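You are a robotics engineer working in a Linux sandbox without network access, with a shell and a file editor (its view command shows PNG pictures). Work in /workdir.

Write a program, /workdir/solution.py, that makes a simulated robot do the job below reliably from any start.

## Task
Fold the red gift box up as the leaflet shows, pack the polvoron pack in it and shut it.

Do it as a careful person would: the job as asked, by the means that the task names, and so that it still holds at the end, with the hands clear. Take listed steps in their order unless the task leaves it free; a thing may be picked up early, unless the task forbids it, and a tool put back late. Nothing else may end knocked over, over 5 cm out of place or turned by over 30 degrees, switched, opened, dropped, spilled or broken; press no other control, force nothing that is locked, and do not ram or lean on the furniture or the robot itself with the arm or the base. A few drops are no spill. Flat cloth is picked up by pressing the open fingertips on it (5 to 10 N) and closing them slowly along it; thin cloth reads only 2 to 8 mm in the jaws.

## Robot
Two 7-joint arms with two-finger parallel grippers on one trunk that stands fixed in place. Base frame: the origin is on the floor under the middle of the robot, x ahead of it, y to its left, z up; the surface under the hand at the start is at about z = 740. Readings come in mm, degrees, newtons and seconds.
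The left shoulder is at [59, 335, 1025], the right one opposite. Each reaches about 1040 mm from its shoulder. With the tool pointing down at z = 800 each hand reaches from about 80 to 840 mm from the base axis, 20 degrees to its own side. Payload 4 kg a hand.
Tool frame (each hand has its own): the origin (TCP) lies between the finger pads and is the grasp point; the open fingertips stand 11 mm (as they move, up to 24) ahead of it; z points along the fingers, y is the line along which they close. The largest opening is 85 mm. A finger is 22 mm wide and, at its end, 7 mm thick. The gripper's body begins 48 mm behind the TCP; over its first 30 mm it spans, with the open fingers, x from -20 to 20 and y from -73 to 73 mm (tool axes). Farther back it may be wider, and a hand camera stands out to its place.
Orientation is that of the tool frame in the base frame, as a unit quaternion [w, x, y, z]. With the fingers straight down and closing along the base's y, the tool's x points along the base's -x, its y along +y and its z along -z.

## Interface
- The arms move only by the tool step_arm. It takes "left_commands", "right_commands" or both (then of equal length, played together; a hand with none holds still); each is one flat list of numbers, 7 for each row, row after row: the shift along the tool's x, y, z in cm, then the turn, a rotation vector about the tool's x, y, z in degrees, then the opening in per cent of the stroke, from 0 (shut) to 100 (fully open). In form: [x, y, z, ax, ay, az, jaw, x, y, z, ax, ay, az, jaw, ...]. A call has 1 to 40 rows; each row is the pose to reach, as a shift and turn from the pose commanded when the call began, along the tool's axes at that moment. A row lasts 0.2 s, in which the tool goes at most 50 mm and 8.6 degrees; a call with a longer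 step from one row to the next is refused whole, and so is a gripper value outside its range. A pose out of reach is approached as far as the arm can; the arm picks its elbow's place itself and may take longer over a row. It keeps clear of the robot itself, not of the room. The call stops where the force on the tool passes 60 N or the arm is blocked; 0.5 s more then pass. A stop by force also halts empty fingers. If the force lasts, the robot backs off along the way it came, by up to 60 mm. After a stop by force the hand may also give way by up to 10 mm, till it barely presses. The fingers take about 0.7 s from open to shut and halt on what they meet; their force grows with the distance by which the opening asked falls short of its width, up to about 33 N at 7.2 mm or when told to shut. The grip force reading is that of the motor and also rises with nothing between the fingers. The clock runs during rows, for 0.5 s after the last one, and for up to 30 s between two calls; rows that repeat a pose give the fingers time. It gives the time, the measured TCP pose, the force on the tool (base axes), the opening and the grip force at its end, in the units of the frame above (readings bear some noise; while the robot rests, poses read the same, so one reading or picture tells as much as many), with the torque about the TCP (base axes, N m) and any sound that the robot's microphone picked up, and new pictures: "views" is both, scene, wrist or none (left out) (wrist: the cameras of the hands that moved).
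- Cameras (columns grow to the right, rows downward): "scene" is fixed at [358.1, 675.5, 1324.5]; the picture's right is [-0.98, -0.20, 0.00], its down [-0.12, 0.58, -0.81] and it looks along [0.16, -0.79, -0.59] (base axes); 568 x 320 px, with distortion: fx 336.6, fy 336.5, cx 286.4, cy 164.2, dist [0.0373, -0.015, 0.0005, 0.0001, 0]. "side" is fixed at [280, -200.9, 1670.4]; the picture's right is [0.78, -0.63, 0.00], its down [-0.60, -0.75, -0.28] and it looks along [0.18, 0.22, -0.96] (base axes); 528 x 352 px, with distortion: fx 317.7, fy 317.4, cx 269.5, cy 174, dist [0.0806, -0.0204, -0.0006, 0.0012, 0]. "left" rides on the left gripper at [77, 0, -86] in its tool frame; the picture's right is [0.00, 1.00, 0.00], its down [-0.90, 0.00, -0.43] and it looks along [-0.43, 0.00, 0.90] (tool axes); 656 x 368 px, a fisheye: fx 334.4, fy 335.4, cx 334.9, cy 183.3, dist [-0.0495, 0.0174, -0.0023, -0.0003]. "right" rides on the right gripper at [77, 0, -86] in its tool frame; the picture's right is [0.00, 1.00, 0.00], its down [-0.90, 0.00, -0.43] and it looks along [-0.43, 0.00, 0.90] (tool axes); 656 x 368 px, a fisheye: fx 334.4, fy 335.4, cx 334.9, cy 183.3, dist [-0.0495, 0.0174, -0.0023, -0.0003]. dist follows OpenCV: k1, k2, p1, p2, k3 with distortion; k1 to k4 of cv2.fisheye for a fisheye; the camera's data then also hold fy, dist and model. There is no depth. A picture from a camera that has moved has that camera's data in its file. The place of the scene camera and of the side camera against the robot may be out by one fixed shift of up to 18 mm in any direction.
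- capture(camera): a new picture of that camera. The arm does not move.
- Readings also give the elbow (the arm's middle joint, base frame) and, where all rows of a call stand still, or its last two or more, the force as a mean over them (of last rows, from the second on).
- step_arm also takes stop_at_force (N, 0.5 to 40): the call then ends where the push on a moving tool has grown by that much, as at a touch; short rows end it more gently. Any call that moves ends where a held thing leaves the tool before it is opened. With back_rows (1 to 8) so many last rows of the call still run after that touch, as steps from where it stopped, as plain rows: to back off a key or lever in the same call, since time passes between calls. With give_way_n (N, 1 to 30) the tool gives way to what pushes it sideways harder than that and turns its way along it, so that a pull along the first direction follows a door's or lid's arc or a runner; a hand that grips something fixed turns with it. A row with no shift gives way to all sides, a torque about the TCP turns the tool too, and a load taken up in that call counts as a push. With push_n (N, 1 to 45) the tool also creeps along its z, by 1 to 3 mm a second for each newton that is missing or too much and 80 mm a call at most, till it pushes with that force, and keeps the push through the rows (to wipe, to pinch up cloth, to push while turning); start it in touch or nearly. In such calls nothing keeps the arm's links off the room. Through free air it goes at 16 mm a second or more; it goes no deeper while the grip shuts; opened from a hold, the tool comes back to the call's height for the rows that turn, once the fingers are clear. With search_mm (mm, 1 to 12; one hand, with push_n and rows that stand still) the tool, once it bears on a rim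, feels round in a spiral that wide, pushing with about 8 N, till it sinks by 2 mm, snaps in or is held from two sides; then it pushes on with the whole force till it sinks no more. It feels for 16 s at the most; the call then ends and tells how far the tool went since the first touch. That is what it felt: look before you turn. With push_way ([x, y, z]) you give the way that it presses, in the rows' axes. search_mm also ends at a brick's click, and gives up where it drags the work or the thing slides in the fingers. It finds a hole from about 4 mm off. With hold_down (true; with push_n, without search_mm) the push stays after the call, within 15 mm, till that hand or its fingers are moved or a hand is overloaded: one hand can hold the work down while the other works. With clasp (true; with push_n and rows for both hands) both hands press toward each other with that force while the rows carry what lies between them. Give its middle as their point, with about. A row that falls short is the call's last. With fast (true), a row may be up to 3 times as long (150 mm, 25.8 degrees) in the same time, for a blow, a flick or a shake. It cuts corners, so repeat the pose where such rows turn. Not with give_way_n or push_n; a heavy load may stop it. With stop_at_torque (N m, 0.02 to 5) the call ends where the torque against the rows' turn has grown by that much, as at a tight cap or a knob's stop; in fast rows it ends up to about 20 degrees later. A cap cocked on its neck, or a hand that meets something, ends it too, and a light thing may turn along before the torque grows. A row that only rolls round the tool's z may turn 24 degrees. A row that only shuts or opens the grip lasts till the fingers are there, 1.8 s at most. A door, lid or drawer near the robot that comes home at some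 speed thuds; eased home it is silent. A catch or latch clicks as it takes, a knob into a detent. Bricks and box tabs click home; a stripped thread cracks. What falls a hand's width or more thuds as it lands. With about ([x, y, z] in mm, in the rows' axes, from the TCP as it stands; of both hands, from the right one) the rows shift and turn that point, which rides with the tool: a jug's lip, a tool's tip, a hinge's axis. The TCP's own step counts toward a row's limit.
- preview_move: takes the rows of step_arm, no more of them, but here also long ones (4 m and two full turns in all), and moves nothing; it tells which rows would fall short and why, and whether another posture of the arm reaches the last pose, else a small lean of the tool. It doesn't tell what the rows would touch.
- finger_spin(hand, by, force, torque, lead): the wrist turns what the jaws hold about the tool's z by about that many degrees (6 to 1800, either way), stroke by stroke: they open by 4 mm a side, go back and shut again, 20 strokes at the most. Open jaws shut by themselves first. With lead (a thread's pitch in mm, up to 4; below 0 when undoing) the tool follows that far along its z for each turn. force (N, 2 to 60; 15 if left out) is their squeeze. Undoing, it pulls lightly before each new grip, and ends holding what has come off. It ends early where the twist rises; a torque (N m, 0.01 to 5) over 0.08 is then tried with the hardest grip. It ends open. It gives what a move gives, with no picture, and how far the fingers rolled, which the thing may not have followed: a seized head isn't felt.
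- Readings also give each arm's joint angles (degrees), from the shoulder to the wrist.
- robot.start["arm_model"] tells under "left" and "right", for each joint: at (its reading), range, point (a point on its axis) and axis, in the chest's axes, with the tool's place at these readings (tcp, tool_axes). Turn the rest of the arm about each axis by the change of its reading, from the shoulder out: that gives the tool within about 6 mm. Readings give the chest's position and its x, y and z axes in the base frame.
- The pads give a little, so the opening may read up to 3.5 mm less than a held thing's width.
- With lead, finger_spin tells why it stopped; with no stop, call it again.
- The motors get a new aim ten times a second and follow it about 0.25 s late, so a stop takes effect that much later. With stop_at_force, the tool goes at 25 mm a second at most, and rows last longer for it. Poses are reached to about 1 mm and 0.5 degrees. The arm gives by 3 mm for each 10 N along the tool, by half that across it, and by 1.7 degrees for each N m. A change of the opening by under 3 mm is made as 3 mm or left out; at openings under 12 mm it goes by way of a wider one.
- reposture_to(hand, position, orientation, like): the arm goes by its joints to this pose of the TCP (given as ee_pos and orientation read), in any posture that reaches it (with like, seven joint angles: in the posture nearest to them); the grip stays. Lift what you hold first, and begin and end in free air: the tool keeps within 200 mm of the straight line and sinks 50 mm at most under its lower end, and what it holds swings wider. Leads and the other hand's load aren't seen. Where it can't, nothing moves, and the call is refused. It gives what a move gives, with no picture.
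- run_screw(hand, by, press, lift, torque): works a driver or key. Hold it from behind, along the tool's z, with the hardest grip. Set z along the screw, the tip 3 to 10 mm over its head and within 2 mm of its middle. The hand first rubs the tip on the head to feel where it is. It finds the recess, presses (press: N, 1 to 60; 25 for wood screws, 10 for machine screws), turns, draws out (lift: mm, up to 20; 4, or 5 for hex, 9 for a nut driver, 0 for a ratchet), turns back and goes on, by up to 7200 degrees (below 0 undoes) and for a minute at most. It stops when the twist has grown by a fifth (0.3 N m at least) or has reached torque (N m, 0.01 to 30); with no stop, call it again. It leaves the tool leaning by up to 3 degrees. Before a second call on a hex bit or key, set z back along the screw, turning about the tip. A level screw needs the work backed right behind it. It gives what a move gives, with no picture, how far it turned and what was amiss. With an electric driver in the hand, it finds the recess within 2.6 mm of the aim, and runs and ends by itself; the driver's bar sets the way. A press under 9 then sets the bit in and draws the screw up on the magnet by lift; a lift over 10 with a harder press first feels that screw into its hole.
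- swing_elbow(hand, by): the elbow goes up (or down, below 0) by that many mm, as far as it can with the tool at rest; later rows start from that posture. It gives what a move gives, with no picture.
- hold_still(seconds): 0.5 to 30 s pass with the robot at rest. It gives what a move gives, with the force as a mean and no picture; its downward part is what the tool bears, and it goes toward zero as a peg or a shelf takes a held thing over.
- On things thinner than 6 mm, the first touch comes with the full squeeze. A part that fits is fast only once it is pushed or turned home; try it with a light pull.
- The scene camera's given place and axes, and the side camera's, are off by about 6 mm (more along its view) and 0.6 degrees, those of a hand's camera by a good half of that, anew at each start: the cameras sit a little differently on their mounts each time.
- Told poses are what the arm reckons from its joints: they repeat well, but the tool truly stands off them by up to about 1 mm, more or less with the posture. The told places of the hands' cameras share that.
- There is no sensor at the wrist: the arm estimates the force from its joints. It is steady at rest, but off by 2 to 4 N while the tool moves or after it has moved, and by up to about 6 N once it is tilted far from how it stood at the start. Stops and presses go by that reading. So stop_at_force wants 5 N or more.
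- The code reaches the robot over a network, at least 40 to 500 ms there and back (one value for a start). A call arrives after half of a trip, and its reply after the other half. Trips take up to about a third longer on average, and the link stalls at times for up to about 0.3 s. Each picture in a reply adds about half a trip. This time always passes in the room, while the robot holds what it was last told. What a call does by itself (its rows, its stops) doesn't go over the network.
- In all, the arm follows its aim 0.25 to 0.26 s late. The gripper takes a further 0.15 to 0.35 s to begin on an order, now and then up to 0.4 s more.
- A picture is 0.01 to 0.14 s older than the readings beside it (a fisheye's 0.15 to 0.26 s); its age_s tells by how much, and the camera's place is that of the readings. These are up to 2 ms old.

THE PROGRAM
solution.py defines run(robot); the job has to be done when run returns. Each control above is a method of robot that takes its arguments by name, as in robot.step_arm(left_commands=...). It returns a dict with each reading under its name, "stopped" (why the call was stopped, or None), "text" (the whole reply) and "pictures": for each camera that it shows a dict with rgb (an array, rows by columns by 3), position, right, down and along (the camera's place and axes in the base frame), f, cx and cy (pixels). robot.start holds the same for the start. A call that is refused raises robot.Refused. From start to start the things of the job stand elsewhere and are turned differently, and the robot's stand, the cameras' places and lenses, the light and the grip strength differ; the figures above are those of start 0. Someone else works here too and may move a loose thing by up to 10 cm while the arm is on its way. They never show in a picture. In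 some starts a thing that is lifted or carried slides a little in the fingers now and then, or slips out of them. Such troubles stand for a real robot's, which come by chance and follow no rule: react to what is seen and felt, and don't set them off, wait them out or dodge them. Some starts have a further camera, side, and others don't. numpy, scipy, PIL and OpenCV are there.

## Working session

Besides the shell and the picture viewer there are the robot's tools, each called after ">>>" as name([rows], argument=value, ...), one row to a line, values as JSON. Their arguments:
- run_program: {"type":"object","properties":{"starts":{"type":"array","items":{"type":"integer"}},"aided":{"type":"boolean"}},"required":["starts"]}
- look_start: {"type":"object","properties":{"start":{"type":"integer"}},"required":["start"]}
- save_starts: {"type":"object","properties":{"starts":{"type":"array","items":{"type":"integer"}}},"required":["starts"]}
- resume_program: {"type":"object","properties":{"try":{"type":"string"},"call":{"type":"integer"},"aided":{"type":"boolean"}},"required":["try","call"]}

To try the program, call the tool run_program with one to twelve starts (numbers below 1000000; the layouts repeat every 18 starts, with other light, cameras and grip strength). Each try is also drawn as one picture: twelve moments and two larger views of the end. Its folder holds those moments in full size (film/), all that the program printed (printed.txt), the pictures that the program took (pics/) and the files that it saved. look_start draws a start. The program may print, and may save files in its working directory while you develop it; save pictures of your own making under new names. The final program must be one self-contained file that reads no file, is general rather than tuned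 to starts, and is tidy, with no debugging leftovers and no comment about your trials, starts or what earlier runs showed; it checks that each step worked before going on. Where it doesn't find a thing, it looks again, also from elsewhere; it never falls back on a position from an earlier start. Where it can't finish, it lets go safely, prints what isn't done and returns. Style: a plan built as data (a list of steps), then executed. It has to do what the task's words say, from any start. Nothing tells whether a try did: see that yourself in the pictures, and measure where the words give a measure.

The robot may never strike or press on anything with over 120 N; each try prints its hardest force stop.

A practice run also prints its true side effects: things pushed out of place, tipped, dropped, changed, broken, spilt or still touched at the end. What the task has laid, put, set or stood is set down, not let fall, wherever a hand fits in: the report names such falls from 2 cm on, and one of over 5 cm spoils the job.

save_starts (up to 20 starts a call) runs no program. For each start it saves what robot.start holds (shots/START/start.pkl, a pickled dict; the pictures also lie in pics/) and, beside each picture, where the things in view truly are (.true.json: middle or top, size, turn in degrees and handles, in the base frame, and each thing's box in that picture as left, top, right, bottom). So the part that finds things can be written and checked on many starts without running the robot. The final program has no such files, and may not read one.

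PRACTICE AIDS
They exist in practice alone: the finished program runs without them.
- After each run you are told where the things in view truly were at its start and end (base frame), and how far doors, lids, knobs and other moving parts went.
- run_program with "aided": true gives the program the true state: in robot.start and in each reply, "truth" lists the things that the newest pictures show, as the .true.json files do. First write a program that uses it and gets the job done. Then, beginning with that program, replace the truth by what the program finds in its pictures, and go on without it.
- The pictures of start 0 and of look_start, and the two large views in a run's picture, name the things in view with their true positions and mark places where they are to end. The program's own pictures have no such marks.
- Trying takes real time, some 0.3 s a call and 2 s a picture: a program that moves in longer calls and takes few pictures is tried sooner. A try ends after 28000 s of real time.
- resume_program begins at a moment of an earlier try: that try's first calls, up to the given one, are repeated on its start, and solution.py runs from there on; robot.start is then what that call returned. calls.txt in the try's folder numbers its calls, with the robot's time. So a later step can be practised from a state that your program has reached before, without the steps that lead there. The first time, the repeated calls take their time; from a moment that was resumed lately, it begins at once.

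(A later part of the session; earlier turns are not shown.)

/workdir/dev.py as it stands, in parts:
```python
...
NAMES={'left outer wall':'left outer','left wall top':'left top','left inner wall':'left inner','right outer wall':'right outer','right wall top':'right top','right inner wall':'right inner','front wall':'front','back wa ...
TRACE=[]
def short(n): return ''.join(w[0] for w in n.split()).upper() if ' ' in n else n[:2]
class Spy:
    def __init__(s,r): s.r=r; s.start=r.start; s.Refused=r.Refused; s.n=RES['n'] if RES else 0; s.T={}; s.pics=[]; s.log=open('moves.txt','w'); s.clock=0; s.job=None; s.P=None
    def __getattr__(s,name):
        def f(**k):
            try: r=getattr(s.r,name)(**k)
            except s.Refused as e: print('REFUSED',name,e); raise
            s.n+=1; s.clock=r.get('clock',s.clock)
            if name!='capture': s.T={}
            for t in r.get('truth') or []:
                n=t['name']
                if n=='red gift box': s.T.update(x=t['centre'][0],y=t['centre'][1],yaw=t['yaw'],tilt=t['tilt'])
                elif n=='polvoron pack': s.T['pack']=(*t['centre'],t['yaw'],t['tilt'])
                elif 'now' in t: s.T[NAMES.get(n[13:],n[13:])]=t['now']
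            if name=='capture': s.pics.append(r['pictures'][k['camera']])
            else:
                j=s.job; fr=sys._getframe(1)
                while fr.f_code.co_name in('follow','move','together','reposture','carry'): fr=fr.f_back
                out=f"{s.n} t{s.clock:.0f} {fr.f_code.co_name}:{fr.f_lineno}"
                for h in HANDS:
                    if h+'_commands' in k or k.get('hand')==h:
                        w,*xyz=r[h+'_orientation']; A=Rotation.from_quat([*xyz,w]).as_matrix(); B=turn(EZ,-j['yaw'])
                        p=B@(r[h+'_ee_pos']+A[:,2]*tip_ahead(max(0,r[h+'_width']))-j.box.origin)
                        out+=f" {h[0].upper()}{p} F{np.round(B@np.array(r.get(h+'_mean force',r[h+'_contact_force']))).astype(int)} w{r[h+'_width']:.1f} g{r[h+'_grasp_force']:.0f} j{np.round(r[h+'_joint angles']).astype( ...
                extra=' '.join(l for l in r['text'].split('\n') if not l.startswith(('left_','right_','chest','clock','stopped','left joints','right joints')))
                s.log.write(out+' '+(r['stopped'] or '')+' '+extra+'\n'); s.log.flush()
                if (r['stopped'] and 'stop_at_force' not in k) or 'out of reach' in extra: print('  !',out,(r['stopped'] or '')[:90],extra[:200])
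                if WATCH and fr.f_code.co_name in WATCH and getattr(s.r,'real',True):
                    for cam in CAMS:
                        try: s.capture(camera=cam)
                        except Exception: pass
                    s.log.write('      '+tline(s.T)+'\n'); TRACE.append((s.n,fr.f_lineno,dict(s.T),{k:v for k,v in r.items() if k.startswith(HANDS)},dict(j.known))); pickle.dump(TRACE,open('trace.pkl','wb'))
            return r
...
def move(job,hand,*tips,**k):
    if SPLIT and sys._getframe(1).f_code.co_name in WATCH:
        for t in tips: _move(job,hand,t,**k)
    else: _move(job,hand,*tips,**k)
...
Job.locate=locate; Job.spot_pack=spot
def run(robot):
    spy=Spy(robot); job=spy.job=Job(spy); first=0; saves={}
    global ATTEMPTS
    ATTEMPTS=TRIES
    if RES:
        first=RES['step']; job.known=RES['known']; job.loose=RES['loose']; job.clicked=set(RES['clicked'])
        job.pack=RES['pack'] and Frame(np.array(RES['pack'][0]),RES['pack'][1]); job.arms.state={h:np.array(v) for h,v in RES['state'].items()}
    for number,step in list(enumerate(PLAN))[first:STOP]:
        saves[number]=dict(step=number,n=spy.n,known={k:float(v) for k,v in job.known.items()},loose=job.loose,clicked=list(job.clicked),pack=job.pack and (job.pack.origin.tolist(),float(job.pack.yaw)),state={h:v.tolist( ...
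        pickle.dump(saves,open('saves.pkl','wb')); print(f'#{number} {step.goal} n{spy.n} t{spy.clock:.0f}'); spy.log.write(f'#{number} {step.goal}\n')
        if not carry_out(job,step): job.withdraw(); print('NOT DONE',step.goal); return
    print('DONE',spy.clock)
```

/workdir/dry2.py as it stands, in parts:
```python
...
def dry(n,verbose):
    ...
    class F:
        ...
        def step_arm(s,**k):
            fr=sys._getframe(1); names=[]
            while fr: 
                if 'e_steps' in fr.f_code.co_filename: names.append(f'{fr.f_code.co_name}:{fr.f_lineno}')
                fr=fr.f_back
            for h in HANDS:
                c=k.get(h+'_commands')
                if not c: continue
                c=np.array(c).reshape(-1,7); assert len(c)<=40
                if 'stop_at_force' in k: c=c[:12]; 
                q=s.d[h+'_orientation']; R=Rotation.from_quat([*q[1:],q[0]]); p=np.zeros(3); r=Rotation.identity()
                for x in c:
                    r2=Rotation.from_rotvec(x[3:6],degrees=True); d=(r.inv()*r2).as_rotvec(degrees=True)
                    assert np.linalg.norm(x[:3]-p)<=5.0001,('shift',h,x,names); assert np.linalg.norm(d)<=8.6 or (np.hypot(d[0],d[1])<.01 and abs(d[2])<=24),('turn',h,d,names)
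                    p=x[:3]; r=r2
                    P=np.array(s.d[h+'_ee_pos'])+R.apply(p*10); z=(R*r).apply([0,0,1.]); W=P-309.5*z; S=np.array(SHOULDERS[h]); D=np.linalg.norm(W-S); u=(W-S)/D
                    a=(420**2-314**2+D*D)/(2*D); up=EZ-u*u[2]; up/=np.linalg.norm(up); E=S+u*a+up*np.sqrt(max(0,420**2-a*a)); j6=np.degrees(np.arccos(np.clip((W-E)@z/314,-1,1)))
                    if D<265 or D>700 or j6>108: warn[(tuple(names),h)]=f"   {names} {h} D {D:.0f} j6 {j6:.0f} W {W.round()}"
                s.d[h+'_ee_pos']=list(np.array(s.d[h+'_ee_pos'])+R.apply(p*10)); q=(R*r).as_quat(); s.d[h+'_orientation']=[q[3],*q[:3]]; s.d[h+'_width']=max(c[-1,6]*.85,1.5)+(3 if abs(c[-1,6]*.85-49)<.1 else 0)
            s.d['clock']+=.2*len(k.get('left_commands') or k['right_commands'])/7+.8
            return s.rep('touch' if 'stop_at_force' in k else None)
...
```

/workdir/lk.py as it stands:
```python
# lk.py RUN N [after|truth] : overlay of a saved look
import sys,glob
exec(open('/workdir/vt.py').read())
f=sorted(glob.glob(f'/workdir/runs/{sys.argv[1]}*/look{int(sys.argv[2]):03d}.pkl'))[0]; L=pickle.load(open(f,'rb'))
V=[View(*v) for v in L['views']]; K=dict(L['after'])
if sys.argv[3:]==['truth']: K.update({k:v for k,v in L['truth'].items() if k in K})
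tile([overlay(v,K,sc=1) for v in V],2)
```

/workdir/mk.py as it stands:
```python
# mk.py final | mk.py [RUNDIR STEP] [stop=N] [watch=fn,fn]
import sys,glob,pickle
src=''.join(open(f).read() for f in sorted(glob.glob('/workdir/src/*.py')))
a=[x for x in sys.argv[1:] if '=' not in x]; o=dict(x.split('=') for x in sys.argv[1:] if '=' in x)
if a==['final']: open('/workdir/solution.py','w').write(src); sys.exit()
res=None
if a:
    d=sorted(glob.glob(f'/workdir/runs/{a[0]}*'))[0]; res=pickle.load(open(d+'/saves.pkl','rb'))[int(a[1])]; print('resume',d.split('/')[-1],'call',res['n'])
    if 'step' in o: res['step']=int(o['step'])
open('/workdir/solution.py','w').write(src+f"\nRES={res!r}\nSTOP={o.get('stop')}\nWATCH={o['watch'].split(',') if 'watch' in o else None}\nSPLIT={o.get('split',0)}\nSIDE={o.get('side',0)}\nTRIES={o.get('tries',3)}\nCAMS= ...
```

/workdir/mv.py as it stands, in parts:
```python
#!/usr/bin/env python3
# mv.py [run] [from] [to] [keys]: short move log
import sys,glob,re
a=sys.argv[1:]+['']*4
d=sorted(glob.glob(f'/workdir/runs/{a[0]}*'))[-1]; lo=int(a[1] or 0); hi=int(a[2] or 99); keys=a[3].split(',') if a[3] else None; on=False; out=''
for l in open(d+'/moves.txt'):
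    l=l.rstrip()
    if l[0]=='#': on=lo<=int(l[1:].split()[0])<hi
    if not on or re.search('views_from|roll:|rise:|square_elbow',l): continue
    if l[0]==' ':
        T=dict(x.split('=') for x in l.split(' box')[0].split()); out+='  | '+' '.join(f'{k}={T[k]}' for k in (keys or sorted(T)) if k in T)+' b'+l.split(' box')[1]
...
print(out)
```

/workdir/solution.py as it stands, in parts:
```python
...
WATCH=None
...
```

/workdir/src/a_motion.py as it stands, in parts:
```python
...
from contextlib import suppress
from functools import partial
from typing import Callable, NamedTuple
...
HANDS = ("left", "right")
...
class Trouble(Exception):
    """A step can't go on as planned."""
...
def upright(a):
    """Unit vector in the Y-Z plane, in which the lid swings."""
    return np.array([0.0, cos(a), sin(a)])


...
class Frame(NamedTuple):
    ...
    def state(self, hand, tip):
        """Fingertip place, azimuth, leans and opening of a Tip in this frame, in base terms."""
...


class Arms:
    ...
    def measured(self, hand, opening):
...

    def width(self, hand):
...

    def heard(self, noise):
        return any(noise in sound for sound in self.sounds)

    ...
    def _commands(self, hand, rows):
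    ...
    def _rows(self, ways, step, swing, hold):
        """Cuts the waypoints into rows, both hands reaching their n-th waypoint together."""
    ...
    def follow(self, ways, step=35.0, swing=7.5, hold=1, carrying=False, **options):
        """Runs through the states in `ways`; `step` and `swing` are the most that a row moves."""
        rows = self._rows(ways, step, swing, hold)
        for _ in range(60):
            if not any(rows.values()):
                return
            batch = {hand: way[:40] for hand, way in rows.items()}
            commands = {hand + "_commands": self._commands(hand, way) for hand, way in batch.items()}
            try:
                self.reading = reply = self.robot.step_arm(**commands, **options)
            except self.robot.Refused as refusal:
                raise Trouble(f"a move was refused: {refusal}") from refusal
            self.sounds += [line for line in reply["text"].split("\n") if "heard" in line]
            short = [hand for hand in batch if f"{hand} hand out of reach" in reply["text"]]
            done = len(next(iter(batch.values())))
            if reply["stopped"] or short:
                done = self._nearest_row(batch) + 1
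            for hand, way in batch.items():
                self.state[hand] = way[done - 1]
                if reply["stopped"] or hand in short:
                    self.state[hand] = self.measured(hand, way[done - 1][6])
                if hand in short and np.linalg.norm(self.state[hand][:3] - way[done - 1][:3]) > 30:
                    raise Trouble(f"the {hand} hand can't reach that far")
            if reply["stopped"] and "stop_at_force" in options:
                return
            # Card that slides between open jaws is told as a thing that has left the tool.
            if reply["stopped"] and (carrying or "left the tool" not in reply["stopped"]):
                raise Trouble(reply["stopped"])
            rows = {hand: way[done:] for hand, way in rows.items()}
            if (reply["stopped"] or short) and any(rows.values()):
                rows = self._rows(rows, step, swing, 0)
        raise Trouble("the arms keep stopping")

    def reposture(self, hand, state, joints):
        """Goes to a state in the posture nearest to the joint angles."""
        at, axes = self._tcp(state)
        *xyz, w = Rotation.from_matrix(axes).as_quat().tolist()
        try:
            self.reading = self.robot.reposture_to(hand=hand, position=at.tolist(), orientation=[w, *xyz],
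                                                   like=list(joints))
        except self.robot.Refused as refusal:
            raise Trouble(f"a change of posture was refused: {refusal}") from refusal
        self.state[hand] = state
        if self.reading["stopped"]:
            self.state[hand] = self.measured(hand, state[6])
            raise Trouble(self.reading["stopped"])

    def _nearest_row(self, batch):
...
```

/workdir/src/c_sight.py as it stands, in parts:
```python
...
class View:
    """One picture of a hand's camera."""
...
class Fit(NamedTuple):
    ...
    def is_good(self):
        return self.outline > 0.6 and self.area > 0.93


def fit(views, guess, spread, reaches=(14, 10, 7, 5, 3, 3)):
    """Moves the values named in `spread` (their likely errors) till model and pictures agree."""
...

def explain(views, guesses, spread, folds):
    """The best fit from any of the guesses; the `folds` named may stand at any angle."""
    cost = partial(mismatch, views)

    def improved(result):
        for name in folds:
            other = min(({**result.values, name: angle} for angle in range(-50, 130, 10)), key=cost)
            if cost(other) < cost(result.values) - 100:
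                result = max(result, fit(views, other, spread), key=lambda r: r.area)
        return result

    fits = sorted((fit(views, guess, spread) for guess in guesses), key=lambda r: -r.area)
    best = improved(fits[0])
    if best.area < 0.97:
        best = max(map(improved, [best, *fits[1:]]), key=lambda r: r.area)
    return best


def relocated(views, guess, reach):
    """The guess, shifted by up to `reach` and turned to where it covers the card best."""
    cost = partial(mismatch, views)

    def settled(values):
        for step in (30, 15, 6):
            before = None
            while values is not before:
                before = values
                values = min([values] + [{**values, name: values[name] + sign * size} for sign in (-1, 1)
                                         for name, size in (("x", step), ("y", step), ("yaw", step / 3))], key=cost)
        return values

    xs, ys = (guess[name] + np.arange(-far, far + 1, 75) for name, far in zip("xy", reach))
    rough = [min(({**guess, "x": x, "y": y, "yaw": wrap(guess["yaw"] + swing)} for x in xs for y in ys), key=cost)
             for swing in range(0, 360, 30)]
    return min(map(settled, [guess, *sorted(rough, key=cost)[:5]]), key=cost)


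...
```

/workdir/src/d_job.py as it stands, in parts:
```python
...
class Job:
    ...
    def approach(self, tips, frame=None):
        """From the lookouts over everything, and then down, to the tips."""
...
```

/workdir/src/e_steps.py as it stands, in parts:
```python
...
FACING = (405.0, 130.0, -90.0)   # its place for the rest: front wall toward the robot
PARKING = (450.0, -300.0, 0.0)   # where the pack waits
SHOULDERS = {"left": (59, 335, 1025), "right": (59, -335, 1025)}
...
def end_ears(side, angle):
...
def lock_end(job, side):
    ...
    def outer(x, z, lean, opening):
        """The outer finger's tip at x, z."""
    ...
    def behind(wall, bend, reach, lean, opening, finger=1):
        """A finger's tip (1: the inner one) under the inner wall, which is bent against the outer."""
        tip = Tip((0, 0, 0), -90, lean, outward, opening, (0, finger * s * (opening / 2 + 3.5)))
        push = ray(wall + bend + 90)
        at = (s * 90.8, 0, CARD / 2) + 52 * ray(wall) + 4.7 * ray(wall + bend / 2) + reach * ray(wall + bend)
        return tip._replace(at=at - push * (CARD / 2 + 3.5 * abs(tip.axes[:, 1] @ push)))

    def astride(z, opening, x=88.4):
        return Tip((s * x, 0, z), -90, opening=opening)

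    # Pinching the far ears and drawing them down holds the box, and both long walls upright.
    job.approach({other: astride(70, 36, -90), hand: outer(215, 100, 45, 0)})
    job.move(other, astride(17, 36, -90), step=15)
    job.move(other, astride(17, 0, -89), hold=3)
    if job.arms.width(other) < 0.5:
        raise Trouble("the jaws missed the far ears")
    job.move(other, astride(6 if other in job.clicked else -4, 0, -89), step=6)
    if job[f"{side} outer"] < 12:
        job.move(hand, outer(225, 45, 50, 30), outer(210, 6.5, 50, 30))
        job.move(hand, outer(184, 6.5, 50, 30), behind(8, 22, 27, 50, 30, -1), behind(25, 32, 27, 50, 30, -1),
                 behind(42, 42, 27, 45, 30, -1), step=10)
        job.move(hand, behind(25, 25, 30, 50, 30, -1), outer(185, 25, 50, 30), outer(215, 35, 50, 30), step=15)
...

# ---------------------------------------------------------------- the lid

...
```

```bash
cd /workdir && for r in 046_start14 046_start0 046_start2 046_start3 044_start1 036_start1 036_start5; do echo $r; grep -h "move_pack" runs/$r/moves.txt | grep -E "w5[0-3]" | head -2 | cut -c1-90; done; grep -n "heard" runs/04[0-4]*/moves.txt | cut -c1-150; ./mv.py 044 13 15 | cut -c1-100 | grep -E "w[0-6]\.[0-9] " | tail -12
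```

```text
046_start14
28 t63 move_pack:842 R[364.9  18.6  11.3] F[1 0 0] w52.4 g17 j[ 13  45 -38 112  44  38  10
29 t64 move_pack:846 R[364.8  18.7  25.5] F[ 0  1 -2] w52.4 g17 j[ 12  44 -39 112  42  40 
046_start0
28 t75 move_pack:842 R[329.6 234.8  10.7] F[ 0  0 -1] w52.1 g20 j[-12  44 -28 108  33  36 
29 t77 move_pack:846 R[328.9 235.2  25.6] F[ 1 -1 -2] w52.1 g19 j[-12  42 -30 108  32  39 
046_start2
28 t68 move_pack:842 R[318.9 228.   11.5] F[0 0 1] w52.4 g20 j[  9  46 -27 101  31  40  36
29 t69 move_pack:846 R[319.1 227.9  26.1] F[ 1  0 -1] w52.4 g20 j[  8  45 -28 101  30  42 
046_start3
28 t65 move_pack:842 R[379.2  33.6  11.9] F[ 0 -1 -3] w52.1 g19 j[ 14  44 -27 106  31  37 
29 t66 move_pack:846 R[378.8  33.5  25.7] F[ 1  0 -4] w52.1 g20 j[ 14  42 -28 106  30  39 
044_start1
356 t644 move_pack:814 R[381.6   6.4  11.3] F[0 0 1] w52.1 g5 j[ -9  39 -28 120  37  30 -4
357 t646 move_pack:818 R[381.8   6.6  87.1] F[ 0 -1  0] w52.1 g6 j[-16  31 -38 116  28  42
036_start1
28 t70 move_pack:811 R[ -37.5 -336.    11.3] F[ 0  1 -2] w52.1 g5 j[  1  43 -26 108  31  3
29 t72 move_pack:815 R[ -37.4 -336.3   25.7] F[ 0  0 -1] w52.1 g5 j[  0  42 -28 108  30  3
036_start5
30 t75 move_pack:811 R[290.2 115.9  11.2] F[2 1 1] w52.1 g18 j[ -5  47 -43 111  48  42  24
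31 t76 move_pack:815 R[290.2 115.8  25.6] F[ 1 -1  0] w52.1 g18 j[ -6  46 -44 111  46  43 
runs/041_start1/moves.txt:86:294 t554 lock_end:1044 R[88.4 -0.  13. ] F[-1 -1  1] w29.7 g0 j[ 32  48 -24  93  26  44 113]  heard: click
runs/044_start1/moves.txt:33:290 t550 lock_end:1046 R[89.2  1.3  6.6] F[10 -6 30] w6.3 g20 j[ 34  48 -21  93  23  43 115]  heard: click
runs/044_start1/moves.txt:74:333 t609 lock_end:1046 L[-89.    1.4   2.8] F[-6 -2 32] w6.3 g21 j[-20  54 -59 121  67  49  96]  heard: click
276:1033 R[87.6 0. 63.2] F[2 -1 4] w0.0 g17  | LBE=90 LFE=90 LI=5 LT=12 RBE=90 RFE=90 RI=12 RO=90 RT
278:1038 R[85. 0. 54.7] F[1 -2 12] w0.0 g11  | LBE=90 LFE=90 LI=5 LT=12 RBE=90 RFE=90 RI=18 RO=90 RT
288:1045 R[89.5 -0. 15.3] F[-2 0 -1] w6.3 g20  | LBE=87 LFE=87 LI=5 LT=12 RBE=90 RFE=90 RI=107 RO=90
290:1046 R[89.2 1.3 6.6] F[10 -6 30] w6.3 g20 heard: click  | LBE=87 LFE=87 LI=5 LT=12 RBE=90 RFE=90
304:572 L[-214.7 0.1 100.2] F[-2 1 2] w0.0 g17 R[90.7 0.1 70. ] F[0 -1 1] w36.0 g0
307:1021 R[88.8 -0.1 17.3] F[1 -1 1] w6.3 g21  | LI=5 LT=12 RBE=90 RFE=90 RI=86 RO=90 RT=94 ba=91 fr
309:1024 R[88.5 -0. 17.2] F[6 -5 22] w6.3 g21  | LI=5 LT=12 RBE=90 RFE=90 RI=86 RO=90 RT=94 ba=91 fr
317:1032 L[-214.3 -0.3 22.4] F[-2 0 3] w0.0 g17  | LFE=87 LI=6 LO=18 LT=14 RBE=90 RFE=90 RI=86 RO=90
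319:1033 L[-87.3 0.2 62.8] F[-6 0 4] w0.0 g17  | LBE=90 LFE=90 LI=12 LO=90 LT=30 RBE=90 RFE=90 RI=85
321:1038 L[-84.8 0. 52.1] F[-2 0 10] w0.0 g17  | LBE=89 LFE=89 LI=7 LO=89 LT=100 RBE=90 RFE=90 RI=84
331:1045 L[-89. -0. 16.] F[-3 0 0] w6.3 g21  | LBE=90 LFE=90 LI=107 LO=90 LT=73 RBE=89 RFE=89 RI=87 
333:1046 L[-89. 1.4 2.8] F[-6 -2 32] w6.3 g21 heard: click  | LBE=90 LFE=90 LI=84 LO=90 LT=96 RBE=89
```

```bash
cd /workdir && python3 lk.py 046_start14 263; python3 - <<'E'
exec(open('/workdir/vt.py').read())
L=pickle.load(open('/workdir/runs/046_start14/look263.pkl','rb')); V=[View(*v) for v in L['views']]
a=cv2.imread('/workdir/v/a.png'); m=np.hstack([np.dstack([v.card*255,v.clear*120,np.clip(v.redness*500,0,255)]) for v in V]).astype(np.uint8)
cv2.imwrite('/workdir/v/a.png',np.vstack([a,m]))
E
```

```text
(no output)
```

View /workdir/v/a.png

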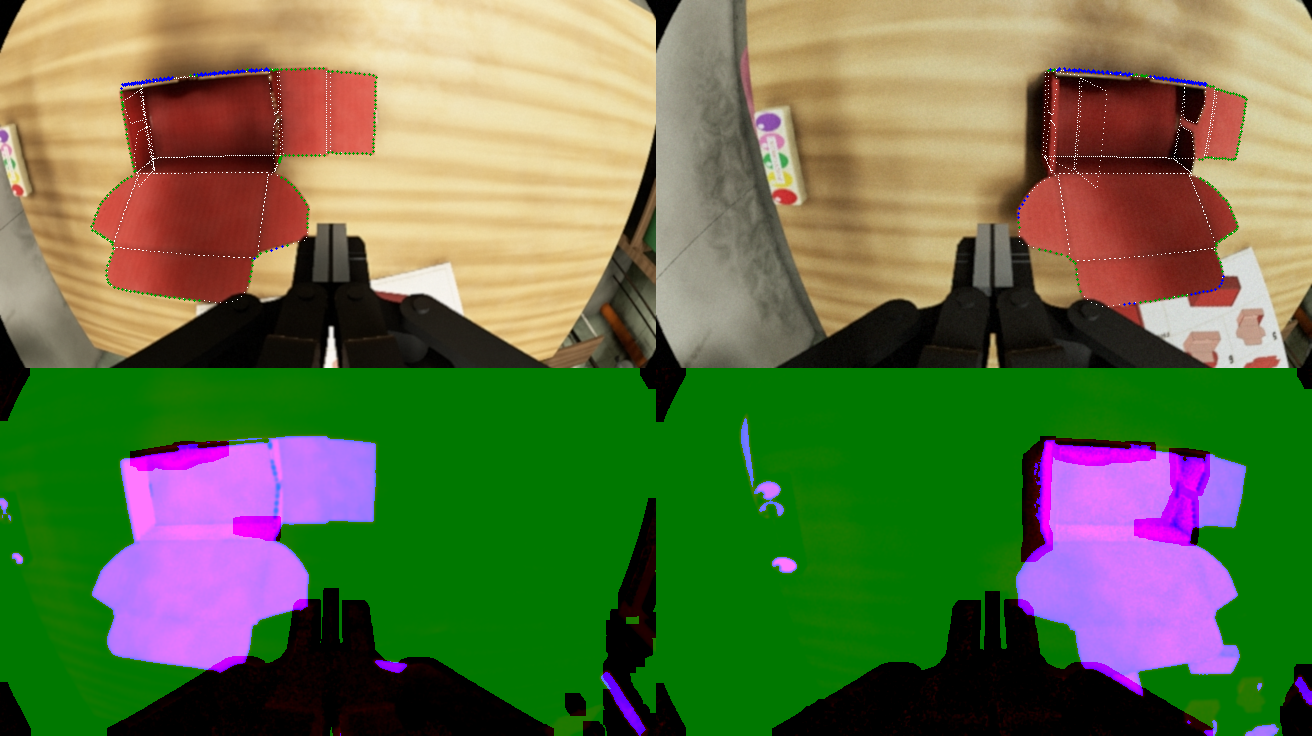

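```bash
cd /workdir && python3 - <<'E'
f='src/c_sight.py'; s=open(f).read()
a=s.index('def explain('); b=s.index('def relocated(')
s=s[:a]+'''def explain(views, guesses, spread, folds):
    """The best fit from the guesses, the likeliest first; the `folds` named may stand at any angle."""
    cost = partial(mismatch, views)

    def better(result, rival):
        return rival if rival.area > result.area + 0.005 else result

    def improved(result):
        for name in folds:
            angles = range(-50 if name.endswith(("ear", "lid")) else 0, 91, 10)
            other = min(({**result.values, name: angle} for angle in angles), key=cost)
            if cost(other) < cost(result.values) - 100:
                result = better(result, fit(views, other, spread))
        return result

    fits = [fit(views, guess, spread) for guess in guesses]
    best = improved(reduce(better, fits))
    return best if best.area > 0.97 else reduce(better, map(improved, fits), best)


'''+s[b:]
s=s.replace("self.outline > 0.6 and","self.outline > 0.5 and")
open(f,'w').write(s)

f='src/a_motion.py'; s=open(f).read()
s=s.replace("import partial","import partial, reduce")
a=s.index('        rows = self._rows(ways, step, swing, hold)\n        for _ in range(60)'); b=s.index('    def reposture(')
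s=s[:a]+'''        rows = self._rows(ways, step, swing, hold)
        ends = {**self.state, **{hand: way[-1] for hand, way in rows.items()}}
        for _ in range(60):
            if not any(rows.values()):
                return
            batch = {hand: way[:40] for hand, way in rows.items()}
            stopped, short = self._play(batch, options)
            done = self._nearest_row(batch) + 1 if stopped or short else len(next(iter(batch.values())))
            self.state.update({hand: way[done - 1] for hand, way in batch.items()})
            aims = dict(self.state)
            self.state.update({hand: self.measured(hand, aims[hand][6]) for hand in (HANDS if stopped else short)})
            if any(np.linalg.norm(self.state[hand][:3] - aims[hand][:3]) > 30 for hand in short):
                raise Trouble("a hand can't reach that far")
            if stopped and "stop_at_force" in options:
                return
            # Card that slides between open jaws is told as a thing that has left the tool.
            if stopped and (carrying or "left the tool" not in stopped):
                raise Trouble(stopped)
            rows = {hand: way[done:] for hand, way in rows.items()}
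            if stopped:
                rows = {hand: rows.get(hand) or [ends[hand]] for hand in HANDS}
            if (stopped or short) and any(rows.values()):
                rows = self._rows(rows, step, swing, 0)
        raise Trouble("the arms keep stopping")

    def _play(self, batch, options):
        """One call of step_arm. Returns why it stopped, and the hands that fell short."""
        commands = {hand + "_commands": self._commands(hand, way) for hand, way in batch.items()}
        try:
            self.reading = self.robot.step_arm(**commands, **options)
        except self.robot.Refused as refusal:
            raise Trouble(f"a move was refused: {refusal}") from refusal
        text = self.reading["text"]
        self.sounds += [line for line in text.split("\\n") if "heard" in line]
        return self.reading["stopped"], [hand for hand in batch if f"{hand} hand out of reach" in text]

'''+s[b:]
s=s.replace('''        if self.reading["stopped"]:
            self.state[hand] = self.measured(hand, state[6])
''','''        if self.reading["stopped"]:
            self.state = {hand: self.measured(hand, self.state[hand][6]) for hand in HANDS}
''')
s=s.replace('''    def heard(self, noise):''','''    def grip(self, hand):
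        return self.reading[hand + "_grasp_force"]

    def heard(self, noise):''')
open(f,'w').write(s)

f='dev.py'; s=open(f).read()
s=s.replace("in('follow','move',","in('_play','follow','move',")
open(f,'w').write(s)

f='src/e_steps.py'; s=open(f).read()
s=s.replace("PARKING = (450.0, -300.0, 0.0)","PARKING = (450.0, -270.0, 0.0)").replace("< -265","< -235")
a=s.index('    # Pinching the far ears and'); b=s.index('# ---------------------------------------------------------------- the lid')
s=s[:a]+'''    def height(of):
        return job.arms.measured(of, 0)[2] - job["z"]

    # Pinching the far ears and drawing them down holds the box, and both long walls upright.
    wall = job[f"{side} outer"]
    job.approach({other: astride(70, 36, -90), hand: outer(215, 100, 45, 0) if wall < 80 else outer(96, 80, 0, 31)})
    job.move(other, astride(17, 36, -90), step=15)
    job.move(other, astride(17, 0, -89), hold=3)
    if job.arms.width(other) < 0.5:
        raise Trouble("the jaws missed the far ears")
    # The pads have to slip on the outer wall as the tab is pressed home, so a strong hand eases off.
    squeeze = np.interp(job.arms.grip(other), (18, 34), (0, 3)) if other not in job.clicked else job.clicked[other]
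    job.move(other, astride(4, 0, -89), step=6)
    job.move(other, astride(height(other) - 9, 0, -89), step=6)
    if wall < 12:
        job.move(hand, outer(225, 45, 50, 30), outer(210, 6.5, 50, 30))
        job.move(hand, outer(184, 6.5, 50, 30), behind(8, 22, 27, 50, 30, -1), behind(25, 32, 27, 50, 30, -1),
                 behind(42, 42, 27, 45, 30, -1), step=10)
        job.move(hand, behind(25, 25, 30, 50, 30, -1), outer(185, 25, 50, 30), outer(215, 35, 50, 30), step=15)
    # The crease beside the outer wall has to give before the next one, so it is ironed first.
    if wall < 35:
        job.move(hand, outer(215, 35, 50, 0), outer(215, 22, 50, 0), step=20)
        job.move(hand, behind(10, 15, 36, 50, 0), behind(25, 30, 36, 50, 0), behind(45, 35, 30, 50, 0),
                 behind(70, 30, 20, 48, 0), behind(89, 35, 14, 40, 0), outer(87, 62, 15, 0), step=10)
    elif wall < 80:
        job.move(hand, outer(180, 25, 45, 0), step=20)
        job.move(hand, outer(130, 22, 45, 0), outer(104, 42, 35, 0), outer(97, 53, 25, 0), outer(92, 55, 15, 0), step=10)
    if wall < 80:
        job.move(hand, outer(86, 49, -5, 0), step=6, hold=2)
        job.move(hand, outer(88, 62, 10, 0), outer(115, 70, 30, 0), outer(150, 45, 45, 44), step=15)
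        job.move(hand, behind(60, 62, 35, 45, 45), behind(72, 70, 33, 42, 48), outer(93, 42, 35, 44),
                 outer(92.5, 42, 18, 37), outer(92.5, 38, 0, 31), step=10)
    else:
        job.move(hand, outer(96, 38, 0, 31), step=10)
    job.move(other, astride(height(other), 24, -85), hold=2)   # the walls may give again
    job.move(other, astride(-6, 24, -85), step=6)
    job.arms.sounds.clear()
    job.move(hand, outer(92.5, 24, 0, 25), outer(92.5, 11, 0, 25), step=6, hold=2)
    job.move(hand, outer(92.5, 12, 0, 18), astride(16, squeeze), step=6, hold=4)
    job.move(hand, astride(-11, squeeze), step=4, hold=3)
    job.move(hand, astride(12, 30), step=6, hold=3)
    job.move(hand, astride(100, 30), step=20)
    job.move(other, astride(10, 30, -88), astride(90, 30, -88), step=20)
    if job.arms.heard("click"):
        job.clicked.add(side)
        job.known.update(end_ears(side, 90), front=90, back=90)


'''+s[b:]
s=s.replace('''    # The pads have to slip on the outer wall as the tab is pressed home, so a strong hand eases off.
    squeeze = np.interp(job.arms.grip(other), (18, 34), (0, 3)) if other not in job.clicked else job.clicked[other]
''','')
s=s.replace('''    job.move(other, astride(17, 36, -90), step=15)
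''','''    # The pads have to slip on the outer wall as the tab is pressed home, so a strong hand eases off.
    squeeze = np.interp(job.arms.grip(hand), (17, 32), (0, 3))
    job.move(other, astride(17, 36, -90), step=15)
''')
s=s.replace("outer(215, 100, 45, 0) if wall < 80 else outer(96, 80, 0, 31)})","outer(215, 100, 45, 0) if wall < 80 else astride(80, 0)})")
s=s.replace('''        job.move(hand, outer(96, 38, 0, 31), step=10)
''','''        job.move(hand, outer(96, 70, 0, 31), outer(96, 38, 0, 31), step=10)
''')
open(f,'w').write(s)
E
sed -i "s/s.d\[h+'_width'\]=max/s.d[h+'_grasp_force']=30; s.d[h+'_width']=max/" dry2.py; python3 dry2.py 1; grep -h ":611" runs/046_start*/moves.txt | grep "215\.\|214\." | grep -o "w0.0 g[0-9]*" | tr '\n' ' '; python3 mk.py 046_start2 13 watch=lock_end stop=15 tries=2
```

```text
The box is folded, packed and shut.
1 [486.0, 151.0] 4.0 calls 314 617 s
   ['fold_ears:345'] right D 263 j6 46 W [ 297. -227. 1004.]
w0.0 g27 w0.0 g27 w0.0 g30 w0.0 g30 w0.0 g27 w0.0 g34 w0.0 g34 w0.0 g27 w0.0 g32 w0.0 g32 w0.0 g32 w0.0 g31 resume 046_start2 call 240
```

>>> resume_program(try="046_start2", call=240, aided=true)

```text
start 2: the program ran to its end; ended at 606 s after 94 calls; force stops 0; side effects: none; picture: runs/047_start2/film.png
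truly, at the start (base frame, mm): red gift box middle [473.0, 268.0, 741.0], turned -124.0 degrees; polvoron pack middle [480.0, -125.0, 753.0], turned -90.0 degrees; red gift box inside top [477.0, 265.0, 742.0], turned -124.0 degrees; red gift box left front ear middle [474.0, 401.0, 741.0], turned to -0.0 degrees (shut 90.0, open 0.0); red gift box left wall top middle [556.0, 387.0, 741.0], turned to -0.0 degrees (shut 90.0, open 0.0); red gift box left outer wall middle [539.0, 364.0, 741.0], turned to -0.0 degrees (shut 90.0, open 0.0); red gift box left inner wall middle [571.0, 410.0, 741.0], turned to -0.0 degrees (shut 90.0, open 0.0); red gift box left back ear middle [598.0, 316.0, 741.0], turned to 0.0 degrees (shut 90.0, open 0.0); red gift box front wall middle [410.0, 311.0, 741.0], turned to 0.0 degrees (shut 90.0, open 0.0); red gift box back wall middle [537.0, 224.0, 741.0], turned to -0.0 degrees (shut 90.0, open 0.0); red gift box right inner wall middle [375.0, 125.0, 741.0], turned to -0.0 degrees (shut 90.0, open 0.0); red gift box left lid wing middle [658.0, 264.0, 741.0], turned to 0.0 degrees (shut 90.0, open 0.0); red gift box right wall top middle [391.0, 148.0, 741.0], turned to -0.0 degrees (shut 90.0, open 0.0); red gift box right back ear middle [473.0, 134.0, 741.0], turned to 0.0 degrees (shut 90.0, open 0.0); red gift box right front ear middle [349.0, 219.0, 741.0], turned to -0.0 degrees (shut 90.0, open 0.0); red gift box right outer wall middle [407.0, 171.0, 741.0], turned to -0.0 degrees (shut 90.0, open 0.0)
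truly, at the end (base frame, mm): red gift box middle [408.0, 127.0, 741.0], turned -89.0 degrees; polvoron pack middle [450.0, -300.0, 753.0], turned -179.0 degrees; red gift box inside top [412.0, 127.0, 742.0], turned -89.0 degrees; red gift box left lid wing middle [481.0, 230.0, 839.0], turned to 0.3 degrees (shut 90.0, open 0.0); red gift box right lid wing middle [484.0, 27.0, 839.0], turned to 0.2 degrees (shut 90.0, open 0.0); red gift box tuck flap middle [513.0, 129.0, 903.0], turned to 6.6 degrees (shut 90.0, open 0.0); red gift box right wall top middle [410.0, 38.0, 793.0], turned to 93.8 degrees (shut 90.0, open 0.0); red gift box left wall top middle [407.0, 216.0, 793.0], turned to 94.8 degrees (shut 90.0, open 0.0); red gift box lid middle [482.0, 128.0, 837.0], turned to -27.0 degrees (shut 90.0, open 0.0); red gift box right outer wall middle [410.0, 36.0, 767.0], turned to 89.5 degrees (shut 90.0, open 0.0); red gift box left outer wall middle [407.0, 218.0, 767.0], turned to 89.5 degrees (shut 90.0, open 0.0); red gift box right inner wall middle [410.0, 41.0, 767.0], turned to 85.4 degrees (shut 90.0, open 0.0); red gift box left inner wall middle [407.0, 213.0, 767.0], turned to 84.4 degrees (shut 90.0, open 0.0); red gift box front wall middle [357.0, 126.0, 767.0], turned to 89.3 degrees (shut 90.0, open 0.0); red gift box back wall middle [459.0, 128.0, 767.0], turned to 90.1 degrees (shut 90.0, open 0.0)
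truly, parts that move: red gift box left front ear turns from 90 (shut) to 0 (open) degrees: -0 at the start, -72.6 to 168 on the way, 89.4 at the end; red gift box left wall top turns from 90 (shut) to 0 (open) degrees: -0 at the start, -0 to 103.2 on the way, 94.8 at the end; red gift box left outer wall turns from 90 (shut) to 0 (open) degrees: -0 at the start, -0.1 to 90.5 on the way, 89.5 at the end; red gift box left inner wall turns from 90 (shut) to 0 (open) degrees: -0 at the start, -0.1 to 103.2 on the way, 84.4 at the end; red gift box left back ear turns from 90 (shut) to 0 (open) degrees: 0 at the start, -81.9 to 165.5 on the way, 89.4 at the end; red gift box front wall turns from 90 (shut) to 0 (open) degrees: 0 at the start, -0.6 to 163.6 on the way, 89.3 at the end; red gift box back wall turns from 90 (shut) to 0 (open) degrees: -0 at the start, -0.1 to 170 on the way, 90.1 at the end; red gift box right inner wall turns from 90 (shut) to 0 (open) degrees: -0 at the start, -0.1 to 105.6 on the way, 85.4 at the end
#13 raise and lock the right end n240 t0
  look n288 ok=True sh0.90/0.99 box 406,127,-89 err [-0.8 -0.9 -0.3] LBE=92(85) RO=91(90) RT=88(95) RI=90(84)
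#14 raise and lock the left end n288 t550
  look n334 ok=True sh0.93/0.99 box 408,126,-89 err [-0.3 -1.3  0.2] LO=90(90) LT=90(95) LI=90(84)
DONE 605.4
```

```bash
cd /workdir && ./mv.py 047 13 15 RO,RT,RI,LO,LT,LI,fr,ba | cut -c1-150
```

```text
#13 raise and lock the right end
243:621 L[-89.9 -0.3 69.8] F[-1 1 0] w36.5 g0 R[214.8 -0.3 99.6] F[0 0 2] w0.0 g34
244:1064 L[-89.8 -0.6 17. ] F[0 1 -1] w36.5 g0  | RT=5 RI=11 LI=17 fr=78 ba=79 b 406 130 -89 0
246:1065 L[-89.1 -0. 17.2] F[0 1 -2] w2.1 g36  | RT=5 RI=11 LI=17 fr=78 ba=79 b 406 128 -89 0
248:1068 L[-87.9 0.1 10.4] F[1 -2 16] w2.1 g36  | RT=5 RI=11 LI=17 fr=86 ba=87 b 406 129 -89 0
250:1069 L[-88.1 0.3 8.5] F[1 -1 18] w2.1 g36  | RT=5 RI=11 LI=17 fr=88 ba=89 b 406 129 -89 0
252:1071 R[200.6 -0.6 17.6] F[1 1 1] w30.0 g0  | RT=5 RI=11 LI=17 fr=89 ba=90 b 406 129 -89 0
254:1072 R[125.3 -0.2 79.8] F[1 0 1] w30.0 g0  | RO=45 RT=13 RI=20 LI=17 ba=91 b 407 129 -89 0
256:1074 R[205.2 0. 47.1] F[1 0 1] w30.0 g0  | RO=19 RT=7 RI=13 LI=17 fr=90 ba=91 b 407 129 -89 0
258:1077 R[215.1 0.1 22.1] F[1 0 1] w0.0 g34  | RO=19 RT=7 RI=13 LI=17 fr=90 ba=91 b 407 129 -89 0
260:1078 R[87.2 0.1 63.5] F[3 0 3] w0.0 g34  | RO=90 RT=19 RI=24 LI=17 ba=91 b 407 129 -89 0
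262:1084 R[84.3 0.4 53.3] F[1 1 8] w0.0 g32  | RO=90 RT=84 RI=16 LI=17 ba=92 b 407 129 -89 0
264:1085 R[134.8 -0.4 60.9] F[1 0 1] w44.1 g0  | RO=50 RT=42 RI=13 LI=17 ba=92 b 407 129 -89 0
266:1086 R[77.1 0.2 41.1] F[2 -2 4] w30.4 g1  | RO=90 RT=75 RI=43 LI=17 fr=91 ba=92 b 407 129 -89 0
268:1090 L[-85.4 0.1 6.3] F[1 1 0] w23.9 g0  | RO=90 RT=84 RI=38 LI=17 fr=88 ba=91 b 407 129 -89 0
270:1091 L[-85. -0.1 1.2] F[-1 -1 18] w24.3 g2  | RO=90 RT=84 RI=37 LI=17 fr=87 ba=91 b 407 129 -89 0
272:1093 R[79.7 -0.4 10.9] F[0 0 1] w24.9 g0  | RO=89 RT=101 RI=54 LI=17 fr=86 ba=91 b 407 129 -89 0
274:1094 R[89.9 0.2 17.9] F[1 -2 3] w6.5 g19  | RO=90 RT=75 RI=106 LI=17 fr=86 ba=91 b 407 128 -89 0
276:1095 R[89.6 2.2 4.7] F[8 -3 30] w6.5 g21 heard: click  | RO=90 RT=96 RI=84 LI=17 fr=87 ba=91 b 407 128 -89 0
278:1096 R[88.6 0.5 12.2] F[0 1 0] w30.0 g0  | RO=90 RT=95 RI=84 LI=17 fr=88 ba=91 b 407 128 -89 0
280:1097 R[88.7 -0.2 99.9] F[-1 0 0] w29.6 g0  | RO=90 RT=95 RI=84 LI=17 fr=88 ba=91 b 407 128 -89 0
282:1098 L[-88.3 0.1 90.4] F[0 1 -3] w30.4 g0  | RO=90 RT=95 RI=84 LI=17 b 407 128 -89 0
#14 raise and lock the left end
289:621 L[-214.5 -0.3 100. ] F[-2 0 -1] w0.0 g33 R[89.6 0.1 70.1] F[-1 1 1] w35.9 g0
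290:1064 R[90.4 -0.2 16.7] F[-1 1 0] w35.9 g0  | RO=90 RT=95 RI=84 LI=17 fr=88 ba=91 b 407 128 -89 0
292:1065 R[89.2 0.3 16.8] F[0 0 0] w6.5 g42  | RO=90 RT=95 RI=86 LI=17 fr=88 ba=91 b 407 127 -89 0
294:1068 R[89.1 0.4 16.7] F[6 -5 25] w6.5 g42  | RO=90 RT=95 RI=86 LI=17 fr=88 ba=91 b 407 127 -89 0
296:1069 R[89.1 0.5 16.7] F[4 -4 17] w6.5 g42  | RO=90 RT=95 RI=86 LI=17 fr=88 ba=91 b 407 127 -89 0
298:1071 L[-199.5 -0.3 17.9] F[-2 0 -2] w30.0 g0  | RO=90 RT=95 RI=86 LI=17 fr=88 ba=91 b 407 127 -89 0
300:1072 L[-124.7 -0.4 79.3] F[-2 0 -2] w30.0 g0  | RO=90 RT=95 RI=86 LO=43 LT=8 LI=31 ba=90 b 407 127 -89 0
302:1074 L[-205.1 -0.6 47. ] F[0 -1 -2] w30.0 g0  | RO=90 RT=95 RI=86 LO=18 LT=1 LI=18 fr=88 ba=90 b 407 127 -89 0
304:1077 L[-214.5 -0.5 22. ] F[-2 1 -1] w0.0 g34  | RO=90 RT=95 RI=86 LO=18 LT=1 LI=18 fr=88 ba=90 b 407 128 -89 0
306:1078 L[-87.4 -0.1 62.8] F[-3 0 0] w0.0 g34  | RO=90 RT=95 RI=86 LO=90 LT=12 LI=35 ba=90 b 408 128 -89 0
308:1084 L[-85. 0.1 52.1] F[0 1 6] w0.0 g34  | RO=90 RT=95 RI=86 LO=88 LT=96 LI=19 ba=90 b 408 128 -89 0
310:1085 L[-134.2 0.1 60.8] F[0 -1 0] w44.5 g0  | RO=90 RT=95 RI=85 LO=47 LT=49 LI=19 ba=90 b 408 128 -89 0
312:1086 L[-77. 0. 38.] F[-1 2 -1] w30.8 g0  | RO=90 RT=95 RI=85 LO=90 LT=90 LI=31 fr=88 b 408 128 -89 0
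314:1090 R[84.9 -0.1 16.8] F[0 0 -1] w23.9 g0  | RO=90 RT=94 RI=85 LO=90 LT=89 LI=31 fr=88 b 408 128 -89 0
316:1091 R[81.6 -0.5 0.7] F[-1 -3 12] w24.9 g2  | RO=90 RT=94 RI=85 LO=90 LT=89 LI=31 fr=88 ba=90 b 408 128 -89 0
318:1093 L[-80.2 -0.5 11.3] F[0 2 1] w23.9 g1  | RO=90 RT=94 RI=85 LO=90 LT=103 LI=52 fr=88 ba=90 b 408 128 -89 0
320:1094 L[-88.8 -0.5 15.3] F[-1 2 -3] w6.5 g17  | RO=90 RT=94 RI=85 LO=90 LT=77 LI=103 fr=88 ba=90 b 408 128 -89 1
322:1095 L[-88.7 1.4 1.6] F[-6 -3 33] w6.5 g20 heard: click  | RO=90 RT=94 RI=85 LO=90 LT=96 LI=84 fr=89 ba=90 b 409 128 -89 0
324:1096 L[-88.2 -0.1 11.9] F[1 1 -2] w30.0 g0  | RO=90 RT=94 RI=85 LO=90 LT=95 LI=84 fr=89 ba=90 b 409 127 -89 0
326:1097 L[-88.1 0.3 100.3] F[0 1 -3] w30.0 g0  | RO=90 RT=94 RI=85 LO=90 LT=95 LI=84 fr=89 ba=90 b 409 127 -89 0
328:1098 R[87.8 -0.6 89.9] F[0 0 0] w30.0 g0  | RO=90 RT=94 RI=85 LO=90 LT=95 LI=84 b 408 127 -89 0
```

```bash
cd /workdir
python3 - <<'E'
f='/workdir/dev.py'; s=open(f).read()
s=s.replace("TRACE=[]\n","""TRACE=[]
import builtins
def print(*a):
    t=' '.join(str(x) for x in a); open('dev.txt','a').write(t+'\\n')
    if WATCH or not(t.startswith(('#','  pack')) or 'ok=True' in t or 'left the tool' in t): builtins.print(t[:230])
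""")
s=s.replace("def run(robot):","""_bring=bring
def bring(job,place):
    if job.attempt: print('  retry',job.attempt,'n',job.robot.n,sys._getframe(1).f_locals['step'].goal)
    _bring(job,place)
def run(robot):""")
open(f,'w').write(s)
E
python3 mk.py
```

```text
(no output)
```

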